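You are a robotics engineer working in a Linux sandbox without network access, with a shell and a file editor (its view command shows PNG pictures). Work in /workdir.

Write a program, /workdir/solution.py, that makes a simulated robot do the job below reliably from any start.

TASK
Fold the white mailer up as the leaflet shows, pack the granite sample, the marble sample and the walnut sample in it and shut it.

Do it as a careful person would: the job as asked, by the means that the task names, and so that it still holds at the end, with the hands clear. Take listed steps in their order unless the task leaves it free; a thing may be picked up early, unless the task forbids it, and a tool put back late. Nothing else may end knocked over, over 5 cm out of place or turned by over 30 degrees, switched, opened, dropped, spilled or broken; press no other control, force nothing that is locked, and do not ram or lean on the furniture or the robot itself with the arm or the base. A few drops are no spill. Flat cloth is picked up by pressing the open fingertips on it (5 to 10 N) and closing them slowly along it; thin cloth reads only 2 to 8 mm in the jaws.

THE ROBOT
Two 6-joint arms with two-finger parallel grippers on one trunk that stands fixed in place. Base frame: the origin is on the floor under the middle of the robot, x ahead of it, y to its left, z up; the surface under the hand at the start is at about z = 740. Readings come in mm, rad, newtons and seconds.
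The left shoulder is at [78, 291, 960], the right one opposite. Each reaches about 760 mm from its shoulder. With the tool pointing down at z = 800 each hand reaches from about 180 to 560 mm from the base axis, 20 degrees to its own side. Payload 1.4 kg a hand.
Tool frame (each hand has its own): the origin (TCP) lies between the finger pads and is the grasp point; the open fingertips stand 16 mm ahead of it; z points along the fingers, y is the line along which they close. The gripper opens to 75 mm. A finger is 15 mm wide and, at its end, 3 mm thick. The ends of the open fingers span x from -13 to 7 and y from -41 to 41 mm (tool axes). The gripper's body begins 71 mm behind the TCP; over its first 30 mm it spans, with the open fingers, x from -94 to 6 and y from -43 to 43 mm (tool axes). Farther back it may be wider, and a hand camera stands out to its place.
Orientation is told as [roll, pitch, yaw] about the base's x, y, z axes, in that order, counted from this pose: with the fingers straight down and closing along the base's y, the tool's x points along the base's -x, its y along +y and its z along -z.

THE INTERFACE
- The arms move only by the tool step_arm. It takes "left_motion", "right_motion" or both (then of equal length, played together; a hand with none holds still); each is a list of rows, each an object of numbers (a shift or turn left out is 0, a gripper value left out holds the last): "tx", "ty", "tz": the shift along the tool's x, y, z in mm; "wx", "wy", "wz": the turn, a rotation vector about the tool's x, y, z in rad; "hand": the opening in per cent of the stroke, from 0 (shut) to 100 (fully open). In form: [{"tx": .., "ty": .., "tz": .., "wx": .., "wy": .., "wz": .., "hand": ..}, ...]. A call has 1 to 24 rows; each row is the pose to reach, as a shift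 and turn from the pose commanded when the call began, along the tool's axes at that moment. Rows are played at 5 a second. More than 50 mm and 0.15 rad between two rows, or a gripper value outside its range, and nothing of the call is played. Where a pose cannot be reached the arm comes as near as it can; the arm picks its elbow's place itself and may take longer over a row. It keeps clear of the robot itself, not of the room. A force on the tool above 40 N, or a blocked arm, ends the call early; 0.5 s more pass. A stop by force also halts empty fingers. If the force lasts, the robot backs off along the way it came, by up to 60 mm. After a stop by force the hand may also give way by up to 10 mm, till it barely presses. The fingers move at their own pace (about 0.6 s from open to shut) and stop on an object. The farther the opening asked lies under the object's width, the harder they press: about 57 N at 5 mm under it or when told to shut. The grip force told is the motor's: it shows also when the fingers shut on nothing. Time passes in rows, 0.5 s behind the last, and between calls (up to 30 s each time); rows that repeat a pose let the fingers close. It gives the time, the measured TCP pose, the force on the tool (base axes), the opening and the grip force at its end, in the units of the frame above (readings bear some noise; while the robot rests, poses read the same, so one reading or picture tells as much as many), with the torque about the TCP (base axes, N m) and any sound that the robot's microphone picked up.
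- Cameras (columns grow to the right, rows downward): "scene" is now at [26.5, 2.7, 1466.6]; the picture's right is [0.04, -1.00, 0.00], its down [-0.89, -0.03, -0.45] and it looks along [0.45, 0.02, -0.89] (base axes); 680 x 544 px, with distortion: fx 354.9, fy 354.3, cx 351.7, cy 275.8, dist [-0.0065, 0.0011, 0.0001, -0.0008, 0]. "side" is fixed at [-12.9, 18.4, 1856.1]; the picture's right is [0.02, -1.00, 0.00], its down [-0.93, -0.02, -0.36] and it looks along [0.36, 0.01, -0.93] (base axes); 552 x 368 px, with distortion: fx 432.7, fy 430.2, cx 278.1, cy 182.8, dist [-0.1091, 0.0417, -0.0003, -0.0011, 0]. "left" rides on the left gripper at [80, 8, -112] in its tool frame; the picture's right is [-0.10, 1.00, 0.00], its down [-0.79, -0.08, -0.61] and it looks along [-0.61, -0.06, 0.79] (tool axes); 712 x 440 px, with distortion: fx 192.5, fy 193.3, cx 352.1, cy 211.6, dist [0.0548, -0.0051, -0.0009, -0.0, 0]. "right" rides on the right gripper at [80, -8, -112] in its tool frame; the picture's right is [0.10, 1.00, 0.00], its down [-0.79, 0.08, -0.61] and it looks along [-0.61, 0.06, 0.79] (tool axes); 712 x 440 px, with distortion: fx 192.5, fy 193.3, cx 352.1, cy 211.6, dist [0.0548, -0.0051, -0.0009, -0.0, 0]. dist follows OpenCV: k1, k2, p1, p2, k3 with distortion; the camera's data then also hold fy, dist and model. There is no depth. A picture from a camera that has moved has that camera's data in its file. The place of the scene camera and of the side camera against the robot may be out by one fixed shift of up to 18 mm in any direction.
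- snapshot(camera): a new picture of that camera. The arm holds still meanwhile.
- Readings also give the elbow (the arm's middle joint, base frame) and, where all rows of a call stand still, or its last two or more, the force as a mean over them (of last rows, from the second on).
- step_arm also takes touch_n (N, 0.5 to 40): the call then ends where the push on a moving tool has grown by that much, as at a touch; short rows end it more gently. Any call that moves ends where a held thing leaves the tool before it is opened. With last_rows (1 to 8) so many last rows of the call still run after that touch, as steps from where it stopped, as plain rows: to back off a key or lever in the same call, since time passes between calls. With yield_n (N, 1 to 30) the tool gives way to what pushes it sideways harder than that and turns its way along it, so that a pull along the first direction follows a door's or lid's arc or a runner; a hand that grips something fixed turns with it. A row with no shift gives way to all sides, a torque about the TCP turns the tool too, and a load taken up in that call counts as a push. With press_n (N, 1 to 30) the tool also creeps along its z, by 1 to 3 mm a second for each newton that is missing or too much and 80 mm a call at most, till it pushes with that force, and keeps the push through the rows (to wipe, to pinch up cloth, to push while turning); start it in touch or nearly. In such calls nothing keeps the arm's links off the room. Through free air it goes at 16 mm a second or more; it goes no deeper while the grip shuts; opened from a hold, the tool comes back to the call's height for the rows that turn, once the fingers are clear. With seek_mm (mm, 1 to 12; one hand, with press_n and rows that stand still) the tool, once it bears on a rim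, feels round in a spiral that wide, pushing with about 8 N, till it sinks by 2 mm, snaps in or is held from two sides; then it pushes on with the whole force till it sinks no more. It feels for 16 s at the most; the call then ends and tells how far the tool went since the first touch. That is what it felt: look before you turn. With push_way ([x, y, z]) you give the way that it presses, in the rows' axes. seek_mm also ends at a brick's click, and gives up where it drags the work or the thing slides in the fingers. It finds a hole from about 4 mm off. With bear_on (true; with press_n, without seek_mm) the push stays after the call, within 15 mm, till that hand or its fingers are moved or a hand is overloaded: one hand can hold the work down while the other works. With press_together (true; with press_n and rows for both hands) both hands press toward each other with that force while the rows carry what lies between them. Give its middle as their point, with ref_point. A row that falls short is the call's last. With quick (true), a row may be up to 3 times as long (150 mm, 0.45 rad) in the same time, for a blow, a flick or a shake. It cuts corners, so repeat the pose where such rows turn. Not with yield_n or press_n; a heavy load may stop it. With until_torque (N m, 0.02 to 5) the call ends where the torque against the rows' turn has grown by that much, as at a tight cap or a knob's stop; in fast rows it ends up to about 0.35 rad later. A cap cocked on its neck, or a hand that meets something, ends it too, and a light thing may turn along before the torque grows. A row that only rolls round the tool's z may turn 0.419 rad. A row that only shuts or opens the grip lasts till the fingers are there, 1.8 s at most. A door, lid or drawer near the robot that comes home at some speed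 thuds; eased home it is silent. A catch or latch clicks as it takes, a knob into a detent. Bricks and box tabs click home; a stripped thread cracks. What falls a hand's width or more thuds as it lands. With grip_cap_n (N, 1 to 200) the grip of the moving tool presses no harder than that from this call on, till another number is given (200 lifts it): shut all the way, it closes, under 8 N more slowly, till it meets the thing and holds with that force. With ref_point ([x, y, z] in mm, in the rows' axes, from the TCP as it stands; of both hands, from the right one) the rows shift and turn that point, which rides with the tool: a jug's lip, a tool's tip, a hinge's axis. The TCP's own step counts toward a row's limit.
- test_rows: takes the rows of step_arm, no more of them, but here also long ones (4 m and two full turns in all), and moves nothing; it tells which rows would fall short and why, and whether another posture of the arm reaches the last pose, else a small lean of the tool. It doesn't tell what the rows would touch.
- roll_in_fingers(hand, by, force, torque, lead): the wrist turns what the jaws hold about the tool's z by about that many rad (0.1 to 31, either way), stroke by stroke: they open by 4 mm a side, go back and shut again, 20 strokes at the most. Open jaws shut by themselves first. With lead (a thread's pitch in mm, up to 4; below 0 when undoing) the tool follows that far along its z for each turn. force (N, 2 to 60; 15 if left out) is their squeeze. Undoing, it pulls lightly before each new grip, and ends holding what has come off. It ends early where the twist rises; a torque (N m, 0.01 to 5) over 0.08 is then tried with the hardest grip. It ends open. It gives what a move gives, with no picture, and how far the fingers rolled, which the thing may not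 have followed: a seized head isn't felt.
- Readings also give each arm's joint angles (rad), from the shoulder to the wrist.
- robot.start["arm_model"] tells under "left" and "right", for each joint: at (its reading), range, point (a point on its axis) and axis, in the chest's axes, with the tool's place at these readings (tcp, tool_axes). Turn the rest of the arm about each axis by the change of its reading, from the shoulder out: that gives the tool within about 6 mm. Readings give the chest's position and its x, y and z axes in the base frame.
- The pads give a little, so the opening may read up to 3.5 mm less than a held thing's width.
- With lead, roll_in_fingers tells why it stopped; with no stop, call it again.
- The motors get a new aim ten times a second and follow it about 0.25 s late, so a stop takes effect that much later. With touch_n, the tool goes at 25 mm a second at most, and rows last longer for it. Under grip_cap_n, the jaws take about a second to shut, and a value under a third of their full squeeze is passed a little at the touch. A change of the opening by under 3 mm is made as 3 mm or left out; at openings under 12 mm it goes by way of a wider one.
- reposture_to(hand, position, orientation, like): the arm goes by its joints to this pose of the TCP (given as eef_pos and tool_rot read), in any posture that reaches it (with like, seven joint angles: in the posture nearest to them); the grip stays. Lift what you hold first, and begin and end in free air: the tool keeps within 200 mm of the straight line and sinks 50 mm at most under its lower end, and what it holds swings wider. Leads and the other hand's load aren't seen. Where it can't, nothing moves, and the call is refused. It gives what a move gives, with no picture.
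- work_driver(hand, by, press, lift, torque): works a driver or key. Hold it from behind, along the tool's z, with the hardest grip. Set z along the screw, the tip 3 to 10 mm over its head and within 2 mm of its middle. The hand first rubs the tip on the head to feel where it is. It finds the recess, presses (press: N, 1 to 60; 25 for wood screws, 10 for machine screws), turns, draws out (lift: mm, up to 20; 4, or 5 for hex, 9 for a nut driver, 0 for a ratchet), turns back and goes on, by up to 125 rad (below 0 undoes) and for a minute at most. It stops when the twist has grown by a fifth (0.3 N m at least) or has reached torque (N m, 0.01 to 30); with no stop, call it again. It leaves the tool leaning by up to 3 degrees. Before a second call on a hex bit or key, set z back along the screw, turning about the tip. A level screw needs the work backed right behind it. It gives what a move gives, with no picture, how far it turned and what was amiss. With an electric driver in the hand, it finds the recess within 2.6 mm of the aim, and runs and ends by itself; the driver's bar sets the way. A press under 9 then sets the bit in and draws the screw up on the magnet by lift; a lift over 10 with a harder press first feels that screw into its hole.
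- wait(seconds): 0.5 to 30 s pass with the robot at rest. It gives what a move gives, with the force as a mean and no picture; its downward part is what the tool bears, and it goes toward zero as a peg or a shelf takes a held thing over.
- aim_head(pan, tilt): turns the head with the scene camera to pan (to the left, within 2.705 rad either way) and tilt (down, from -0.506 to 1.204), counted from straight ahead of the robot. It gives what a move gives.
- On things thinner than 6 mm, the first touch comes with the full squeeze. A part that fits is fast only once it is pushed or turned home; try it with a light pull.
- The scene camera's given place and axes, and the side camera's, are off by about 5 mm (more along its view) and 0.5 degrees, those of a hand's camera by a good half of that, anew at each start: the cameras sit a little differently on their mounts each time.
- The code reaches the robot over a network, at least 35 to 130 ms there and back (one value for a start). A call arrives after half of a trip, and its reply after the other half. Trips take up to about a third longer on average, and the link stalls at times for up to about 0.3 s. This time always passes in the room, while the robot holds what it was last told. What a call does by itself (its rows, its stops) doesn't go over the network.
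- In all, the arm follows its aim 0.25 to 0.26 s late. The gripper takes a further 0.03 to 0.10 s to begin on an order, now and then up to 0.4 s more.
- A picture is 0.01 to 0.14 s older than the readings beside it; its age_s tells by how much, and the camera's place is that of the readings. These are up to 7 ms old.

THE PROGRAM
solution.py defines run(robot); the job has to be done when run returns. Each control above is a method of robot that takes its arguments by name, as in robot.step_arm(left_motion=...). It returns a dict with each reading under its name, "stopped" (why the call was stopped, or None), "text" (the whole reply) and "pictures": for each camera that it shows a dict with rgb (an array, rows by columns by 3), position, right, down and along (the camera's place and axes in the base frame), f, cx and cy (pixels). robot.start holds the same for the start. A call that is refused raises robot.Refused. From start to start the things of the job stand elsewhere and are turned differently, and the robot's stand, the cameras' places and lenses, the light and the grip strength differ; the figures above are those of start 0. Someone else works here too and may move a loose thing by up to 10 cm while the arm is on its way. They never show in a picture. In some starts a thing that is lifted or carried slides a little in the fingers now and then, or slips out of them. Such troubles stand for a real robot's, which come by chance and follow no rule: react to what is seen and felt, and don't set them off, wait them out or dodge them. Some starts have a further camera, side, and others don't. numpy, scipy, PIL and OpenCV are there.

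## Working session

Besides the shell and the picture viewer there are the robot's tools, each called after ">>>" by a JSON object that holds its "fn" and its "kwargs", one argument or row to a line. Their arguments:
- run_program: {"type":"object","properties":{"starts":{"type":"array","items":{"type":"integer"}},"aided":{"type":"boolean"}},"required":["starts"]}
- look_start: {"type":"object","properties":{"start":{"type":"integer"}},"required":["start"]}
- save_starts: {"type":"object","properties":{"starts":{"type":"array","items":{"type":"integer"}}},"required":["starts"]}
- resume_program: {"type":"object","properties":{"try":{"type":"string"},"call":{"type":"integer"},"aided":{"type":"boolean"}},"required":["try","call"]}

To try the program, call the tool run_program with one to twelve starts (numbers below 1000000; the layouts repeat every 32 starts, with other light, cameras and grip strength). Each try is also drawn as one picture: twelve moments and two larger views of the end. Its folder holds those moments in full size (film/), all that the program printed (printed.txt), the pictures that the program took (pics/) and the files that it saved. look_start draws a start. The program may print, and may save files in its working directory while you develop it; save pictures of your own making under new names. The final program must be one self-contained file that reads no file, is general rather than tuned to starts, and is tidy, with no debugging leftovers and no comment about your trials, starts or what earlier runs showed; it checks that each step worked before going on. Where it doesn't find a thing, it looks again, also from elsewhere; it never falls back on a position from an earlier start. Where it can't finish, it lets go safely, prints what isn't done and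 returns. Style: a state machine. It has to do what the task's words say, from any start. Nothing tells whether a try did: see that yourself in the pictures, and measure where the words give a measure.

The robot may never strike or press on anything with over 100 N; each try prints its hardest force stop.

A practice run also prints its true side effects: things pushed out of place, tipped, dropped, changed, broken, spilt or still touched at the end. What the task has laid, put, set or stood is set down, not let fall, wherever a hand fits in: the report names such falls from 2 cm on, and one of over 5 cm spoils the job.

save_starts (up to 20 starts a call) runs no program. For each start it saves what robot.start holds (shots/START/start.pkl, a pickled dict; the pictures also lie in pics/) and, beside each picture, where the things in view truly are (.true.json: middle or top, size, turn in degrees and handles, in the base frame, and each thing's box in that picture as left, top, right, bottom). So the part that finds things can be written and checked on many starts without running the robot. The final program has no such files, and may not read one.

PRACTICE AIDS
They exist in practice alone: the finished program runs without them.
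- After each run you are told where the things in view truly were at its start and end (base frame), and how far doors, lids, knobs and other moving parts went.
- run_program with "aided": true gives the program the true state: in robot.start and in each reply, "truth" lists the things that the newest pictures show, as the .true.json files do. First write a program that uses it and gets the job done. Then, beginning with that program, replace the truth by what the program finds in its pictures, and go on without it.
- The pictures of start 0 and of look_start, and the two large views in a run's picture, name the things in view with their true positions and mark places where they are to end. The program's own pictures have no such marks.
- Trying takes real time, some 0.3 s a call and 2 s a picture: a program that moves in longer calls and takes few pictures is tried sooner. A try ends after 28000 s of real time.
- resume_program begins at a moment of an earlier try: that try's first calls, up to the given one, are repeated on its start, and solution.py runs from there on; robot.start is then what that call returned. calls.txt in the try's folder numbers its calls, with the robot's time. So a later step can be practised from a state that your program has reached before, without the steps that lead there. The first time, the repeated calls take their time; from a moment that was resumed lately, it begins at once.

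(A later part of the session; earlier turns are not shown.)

```bash
cd /workdir; ls dev dev/lib; wc -l dev/lib/*.py; ls runs | tail
```

```text
dev:
L.py
V.py
base0.py
cal_off.py
cmd.py
exp_base.py
f1.py
f10.py
f2.py
f3.py
f4.py
f5.py
f6.py
f7.py
f8.py
f9.py
fing.py
fit0.py
fit1.py
fit2.py
fits0.pkl
g0.py
g1.py
g2.py
g3.py
g4.py
ik0.py
k2.py
keep.py
kin0.py
lib
mk.sh
off.py
old
res.py
show.py
stiff.py
t_cal.py
t_far.py
t_l.py
t_pk.py
t_plan.py
t_rng.py
t_st.py
t_tr.py
tab.py
vis0.py
x_cal.py
x_cmd.py

dev/lib:
a_kin.py
b_rig.py
c_box.py
d_see.py
e_bench.py
f_fold.py
g_carry.py
h_job.py
x_dev.py
   246 dev/lib/a_kin.py
   128 dev/lib/b_rig.py
   121 dev/lib/c_box.py
   330 dev/lib/d_see.py
   120 dev/lib/e_bench.py
   511 dev/lib/f_fold.py
   255 dev/lib/g_carry.py
   244 dev/lib/h_job.py
   108 dev/lib/x_dev.py
  2063 total
047_start0
048_start0
049_start0
050_start0
051_start0
052_start0
052_start1
052_start4
052_start9
053_start0
```

```bash
cd /workdir/dev; cat lib/a_kin.py lib/b_rig.py
```

```text
import math
import re
from collections import Counter, namedtuple
from contextlib import suppress

import cv2
import numpy as np
from scipy.ndimage import map_coordinates
from scipy.spatial.distance import cdist
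from scipy.spatial.transform import Rotation

# ---------------------------------------------------------------- geometry

TABLE = 740.0
EX, EY, EZ = np.eye(3)
DOWN = np.diag([-1.0, 1.0, -1.0])


def vec(*values):
    return np.array(values, float)


def unit(v):
    return v / (np.linalg.norm(v) + 1e-12)


def cross(a, b):
    return np.array([a[1] * b[2] - a[2] * b[1], a[2] * b[0] - a[0] * b[2], a[0] * b[1] - a[1] * b[0]])


def rot(v):
    """Rotation matrix of a rotation vector."""
    return cv2.Rodrigues(np.asarray(v, float))[0]


def rotvec(R):
    return Rotation.from_matrix(R).as_rotvec()


def turn(axis, degrees):
    return rot(axis * math.radians(degrees))


def wrap(degrees):
    return (degrees + 180.0) % 360.0 - 180.0


def sind(degrees):
    return math.sin(math.radians(degrees))


def cosd(degrees):
    return math.cos(math.radians(degrees))


def tool_axes(pointing, camera):
    """Axes of a tool whose fingers point one way and whose camera side faces, as near as it can, another."""
    z = unit(vec(*pointing))
    x = unit(vec(*camera) - (vec(*camera) @ z) * z)
    return np.array([x, cross(z, x), z]).T


# A fingertip pose, with the opening (mm) and the force (N) that the fingertips are to exert there.
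Step = namedtuple("Step", "p R grip push", defaults=(0.0, np.zeros(3)))


def lifted(step, height):
    return step._replace(p=step.p + EZ * height)


def blend(a, b, t):
    """The step a fraction t of the way from step a to step b."""
    return Step(a.p + (b.p - a.p) * t, a.R @ rot(rotvec(a.R.T @ b.R) * t), a.grip + (b.grip - a.grip) * t,
                a.push + (b.push - a.push) * t)


# ---------------------------------------------------------------- arms

JOINT_LOW = vec(-2.583, -1.536, 0.035, -1.536, 0.035, -2.059)
JOINT_HIGH = vec(3.019, 2.059, 3.054, 1.536, 3.107, 2.059)
JOINT_ZERO = vec(0, 0, math.pi / 2, 0, math.pi / 2, 0)
JOINT_POINTS = vec([60, 300, 919], [80, 300, 960], [80, 300, 1224], [325, 300, 1284], [399, 300, 1284],
                   [399, 300, 1284])
LINK_MASSES = vec(0.1, 1.47, 0.98, 0.47, 0.4, 0.75)
STIFFNESS = vec(240, 330, 220, 15, 13.5, 10)
TIP = vec(0.0, 0.0, 16.0)

# Spheres that cover a finger (x, mm behind the tip, radius) and the rest of the hand (x, y, z from the tips, radius).
FINGER_SPHERES = [(0, 5, 9), (-6, 18, 14), (-4, 34, 14), (-22, 34, 14), (-6, 52, 17), (-34, 52, 18), (-10, 72, 21),
                  (-44, 72, 24), (-74, 72, 22)]
HAND_SPHERES = [(-22, -26, -100, 34), (-22, 26, -100, 34), (-68, -26, -100, 34), (-68, 26, -100, 34),
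                (-44, 0, -140, 45), (-44, 0, -185, 50), (20, 0, -140, 16), (50, 0, -138, 16), (80, 0, -132, 30)]

# Spread of the calibration terms: joint offsets, sag, play, base shift and tilt, camera mount.
ARM_SPREAD = np.concatenate([[0.015, 0.02, 0.025, 0.04, 0.03, 0.05], [1e-6, 0.001, 0.001, 0.008, 0.008, 0.01],
                             [1e-6, 0.002, 0.002, 0.003, 0.002, 0.002], [10, 10, 5], [0.008] * 3,
                             [3, 3, 3], [0.006] * 3])


def forward(side, q):
    """TCP place and axes, and the joints' points and axes, at joint angles q."""
    axes = vec([0, 0, -side], [0, 1, 0], [0, 1, 0], [0, 1, 0], [0, 0, side], [-side, 0, 0])
    R, t, points, turned = np.eye(3), np.zeros(3), [], []
    for axis, point, angle in zip(axes, JOINT_POINTS * [1, side, 1], q - JOINT_ZERO):
        points.append(R @ point + t)
        turned.append(R @ axis)
        step = rot(axis * angle)
        t = R @ (point - step @ point) + t
        R = R @ step
    tool = R @ vec([0, 0, 1], [0, 1, 0], [-1, 0, 0])
    return R @ vec(565.3, 300 * side, 1240) + t, tool, np.array(points), np.array(turned)


def inverse(side, p, R):
    """Joint angles that put the TCP at p with axes R, or None."""
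    wrist = p - 166.3 * R[:, 2] - 44 * R[:, 0] - vec(60, 300 * side, 960)
    swing = math.atan2(wrist[1], wrist[0])
    out = vec(math.cos(swing), math.sin(swing), 0)
    normal = vec(-out[1], out[0], 0)
    lean = float(np.clip(R[:, 2] @ normal, -1, 1))
    link = unit(R[:, 2] - lean * normal)
    wrist = wrist - 74 * link
    r, h = wrist @ out - 20, wrist[2]
    upper, lower, crank = 264.0, math.hypot(245, 60), math.atan2(60, 245)
    cosine = (r * r + h * h - upper ** 2 - lower ** 2) / (2 * upper * lower)
    if abs(cosine) > 1:
        return None
    bend = math.acos(cosine)
    rise = math.atan2(h, r) + math.atan2(lower * math.sin(bend), upper + lower * cosine)
    pitch = (rise - bend - crank - math.atan2(link[2], link @ out) + math.pi) % (2 * math.pi) - math.pi
    x0 = cross(normal, link)
    roll = math.atan2(R[:, 0] @ cross(R[:, 2], x0), R[:, 0] @ x0)
    return vec(-side * swing, math.pi / 2 - rise, bend + crank, pitch, math.pi / 2 + side * math.asin(lean),
               -side * roll)


def joint_room(q):
    """How far (rad) the nearest joint is from its limit."""
    return -1.0 if q is None else float(min((q - JOINT_LOW).min(), (JOINT_HIGH - q).min()))


def body_room(side, q):
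    """How far (mm) the hand is from the robot's platform and from the arm's own column."""
    p, R, points, _ = forward(side, q)
    parts = np.vstack([p + vec([0, 0, 0], [-30, 0, -45], [80, 8 * side, -112], [-44, 0, -90]) @ R.T, points[3]])
    over = np.maximum(np.abs(parts) - [157, 450, 853], 0)
    over[:, 0] *= parts[:, 0] > 0
    beside = parts - [60, 300 * side, 998]
    beside[:, 2] = np.maximum(beside[:, 2], 0)
    return min((np.linalg.norm(over, axis=1) - [17, 30, 24, 57, 45]).min(),
               (np.linalg.norm(beside, axis=1) - [77, 90, 81, 103, 94]).min())


def kept_clear(side, q):
    """Joint angles like q, with the hand moved out and up as far as the robot's body calls for."""
    p, R = forward(side, q)[:2]
    away = unit((p - (0, 300 * side, 0)) * [1, 1, 0] + (50, 0, 80))
    for shift in range(0, 80, 4):
        moved = inverse(side, p + away * shift, R)
        if joint_room(moved) > 0.02 and body_room(side, moved) > 9:
            return moved
    return q


def gravity_torques(side, q):
    p, R, points, axes = forward(side, q)
    centres = np.array([points[0], (points[1] + points[2]) / 2, (points[2] + points[3]) / 2,
                        (points[3] + points[4]) / 2, points[4] + 20 * R[:, 2], p + R @ vec(-35, 0, -90)])
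    mass = np.cumsum(LINK_MASSES[::-1])[::-1]
    lever = np.cumsum((centres * LINK_MASSES[:, None])[::-1], 0)[::-1] - points * mass[:, None]
    return 9.81e-3 * (lever[:, 0] * axes[:, 1] - lever[:, 1] * axes[:, 0])


class Arm:
    """One arm: its calibration, its commanded pose and its last readings. Poses are those of the fingertips."""

    def __init__(self, name):
        self.name = name
        self.side = 1 if name == "left" else -1
        self.base = vec(60, 300 * self.side, TABLE)
        self.terms = np.zeros(len(ARM_SPREAD))
        self.trim = np.zeros(3)
        self.command = self.read = self.joints = self.force = self.gap = self.aim = None

    def take(self, reply):
        angles = Rotation.from_euler("xyz", reply[self.name + "_tool_rot"])
        self.read = vec(*reply[self.name + "_eef_pos"]), angles.as_matrix() @ DOWN
        self.joints = np.delete(vec(*reply[self.name + "_joint angles"]), 2)
        self.force = vec(*reply[self.name + "_contact_force"])
        self.gap = reply[self.name + "_finger_gap"]

    def true_tcp(self, q, terms=None):
        c = self.terms if terms is None else terms
        torque = gravity_torques(self.side, q)
        p, R, points, _ = forward(self.side, q + c[:6] + c[6:12] * torque + c[12:18] * np.tanh(torque / 0.05))
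        tilt = rot(c[21:24])
        return points[0] + tilt @ (p - points[0]) + c[18:21], tilt @ R

    def pose(self):
        """Where the fingertips truly are."""
        p, R = self.true_tcp(self.joints)
        p = p + self.read[0] - forward(self.side, self.joints)[0]
        return Step(p + R @ TIP, R, self.gap)

    def spheres(self):
        """Centres and radii of spheres that cover the arm; the last three cover its camera."""
        tips, points = self.pose(), forward(self.side, self.joints)[2]
        fingers = [(x, way * (self.gap / 2 + r / 3), -back, r) for x, back, r in FINGER_SPHERES for way in (-1, 1)]
        hand = np.array(fingers + HAND_SPHERES)
        along = np.linspace(0, 1, 6)[:, None]
        links = np.vstack([points[1] + (points[2] - points[1]) * along, points[2] + (points[3] - points[2]) * along,
                           points[4], points[4] - 45 * tips.R[:, 2]])
        return np.vstack([links, tips.p + hand[:, :3] @ tips.R.T]), np.concatenate([np.full(14, 54.0), hand[:, 3]])

    def solve(self, step):
        """The joint angles to command for a step, or None."""
        goal = step.p - step.R @ TIP
        p, R = goal, step.R
        q = inverse(self.side, p, R)
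        for _ in range(2):
            if q is None:
                return None
            at, turned = self.true_tcp(q)
            p, R = p + goal - at, step.R @ turned.T @ R
            q = inverse(self.side, p, R)
        if q is not None and step.push.any():
            _, _, points, axes = forward(self.side, q)
            q = q + np.cross(axes, step.p - points) @ step.push / 1000 / STIFFNESS
        return q

    def reaches(self, step, margin=0.06):
        q = self.solve(step)
        return joint_room(q) > margin and q[2] > 0.55 and body_room(self.side, q) > 8

    def leaned(self, step, headroom=0.0):
        """The step, with the fingers leaning out or in as far as the reach, there and so much higher, calls for."""
        axis = cross(unit((step.p - self.base) * [1, 1, 0]), EZ)
        for degrees in sorted(range(-21, 46, 3), key=abs):
            tried = step._replace(R=turn(axis, degrees) @ step.R)
            if all(self.reaches(lifted(tried, height)) for height in {0.0, headroom}):
                return tried
        return step

    def resync(self):
        grip = self.gap if self.aim is None else self.aim.grip
        self.command, self.aim, self.trim = self.read, self.pose()._replace(grip=grip), np.zeros(3)


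# ---------------------------------------------------------------- motion

class Trouble(Exception):
    """A step of the job did not work."""


class Rig:
    """Both arms, moved through true fingertip poses."""

    def __init__(self, robot):
        self.robot = robot
        self.carrying = False
        self.head_terms = np.zeros(6)
        self.left, self.right = self.arms = Arm("left"), Arm("right")
        self.take(robot.start)
        for arm in self.arms:
            arm.resync()

    def take(self, reply):
        self.reply = reply
        for arm in self.arms:
            arm.take(reply)

    def other(self, arm):
        return self.left if arm is self.right else self.right

    def move(self, *jobs, speed=25.0, **options):
        """Moves arms along straight lines through their steps, at so many mm a row. False if it was stopped."""
        plans = []
        for arm, way in jobs:
            at, steps = arm.aim, []
            for step in way if isinstance(way, list) else [way]:
                count = max(np.linalg.norm(step.p - at.p) / speed, np.linalg.norm(rotvec(at.R.T @ step.R)) / 0.11,
                            np.linalg.norm(step.push - at.push) / 5, 1)
                count = math.ceil(count - 1e-6)
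                steps += [blend(at, step, i / count) for i in range(1, count + 1)]
                at = step
            plans.append((arm, [(step, arm.solve(step._replace(p=step.p + arm.trim))) for step in steps]))
        return self.play(plans, options)

    def swing(self, *jobs):
        """Moves arms by their joints through free air, each through its steps."""
        plans = []
        for arm, way in jobs:
            arm.trim = np.zeros(3)
            at, rows = inverse(arm.side, *arm.command), []
            at = arm.joints if at is None else at
            for step in way if isinstance(way, list) else [way]:
                q = arm.solve(step)
                if q is None:
                    raise Trouble(f"the {arm.name} hand can't reach {step.p.round()}")
                count = math.ceil(max(np.abs(q - at)[:3].sum() / 0.1, np.abs(q - at).sum() / 0.2, 1))
                rows += [(step, kept_clear(arm.side, at + (q - at) * i / count)) for i in range(1, count)] + [(step, q)]
                at = q
            plans.append((arm, rows))
        return self.play(plans, {})

    def play(self, plans, options):
        """Plays rows of (step, joint angles). A call that ends because card slid off the fingers is taken up again."""
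        plans = [(arm, self.spaced(arm, rows)) for arm, rows in plans]
        length = max(len(rows) for _, rows in plans)
        plans = [(arm, rows + rows[-1:] * (length - len(rows))) for arm, rows in plans]
        for first in range(0, length, 24):
            motion = {}
            for arm, rows in plans:
                p0, R0 = arm.command
                motion[arm.name + "_motion"] = [
                    dict(zip(("tx", "ty", "tz", "wx", "wy", "wz", "hand"),
                             map(float, (*R0.T @ (p - p0), *rotvec(R0.T @ R), np.clip(step.grip / 0.75, 0, 100)))))
                    for step, p, R in rows[first:first + 24]]
            self.take(self.robot.step_arm(**motion, **options))
            halted = self.reply["stopped"] or "short" in self.reply["text"]
            for arm, rows in plans:
                step, p, R = rows[first:first + 24][-1]
                arm.aim, arm.command = step, (p, R)
                if halted:
                    arm.resync()
            lost = re.search(r"row (\d+).*held thing left", self.reply["text"])
            if lost and not self.carrying:
                done = min(first + int(lost[1]), length - 1)
                return self.play([(arm, [(step, inverse(arm.side, p, R)) for step, p, R in rows[done:]])
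                                  for arm, rows in plans], options)
            if halted and "touch_n" in options and self.reply["stopped"]:
                return False
            if halted:
                raise Trouble("a move ended early: " + str(self.reply["stopped"] or "out of reach"))
        return True

    @staticmethod
    def spaced(arm, rows):
        """TCP poses for the rows' joint angles, with more rows put in where one would be too long."""
        out, at = [], Step(*arm.command)
        for step, q in rows:
            if joint_room(q) < 0.004:
                raise Trouble(f"the {arm.name} hand can't reach {step.p.round()}")
            to = Step(*forward(arm.side, q)[:2])
            count = math.ceil(max(np.linalg.norm(to.p - at.p) / 45, np.linalg.norm(rotvec(at.R.T @ to.R)) / 0.14, 0.5))
            out += [(step, *blend(at, to, i / count)[:2]) for i in range(1, count + 1)]
            at = to
        return out

    def settle(self, *arms, tolerance=0.8):
        """Takes out what the soft joints leave of the way, in free air."""
        for _ in range(3):
            errors = [(arm, arm.aim.p - arm.pose().p) for arm in arms]
            errors = [(arm, error) for arm, error in errors if np.linalg.norm(error) > tolerance]
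            if not errors:
                return
            for arm, error in errors:
                arm.trim = np.clip(arm.trim + 0.9 * error, -8, 8)
            self.move(*[(arm, arm.aim) for arm, _ in errors])

    def anchor(self, arm):
        """Makes the commanded pose known again, in free air."""
        reply = self.reply
        place, angles = reply[arm.name + "_eef_pos"], reply[arm.name + "_tool_rot"]
        arm.resync()
        self.take(self.robot.reposture_to(hand=arm.name, position=place, orientation=angles,
                                          like=reply[arm.name + "_joint angles"]))

    def picture(self, arm=None):
        camera = arm.name if arm else "scene"
        return Picture(self.robot.snapshot(camera=camera)["pictures"][camera], self, arm)

    def wait(self, seconds):
        self.take(self.robot.wait(seconds=seconds))
```

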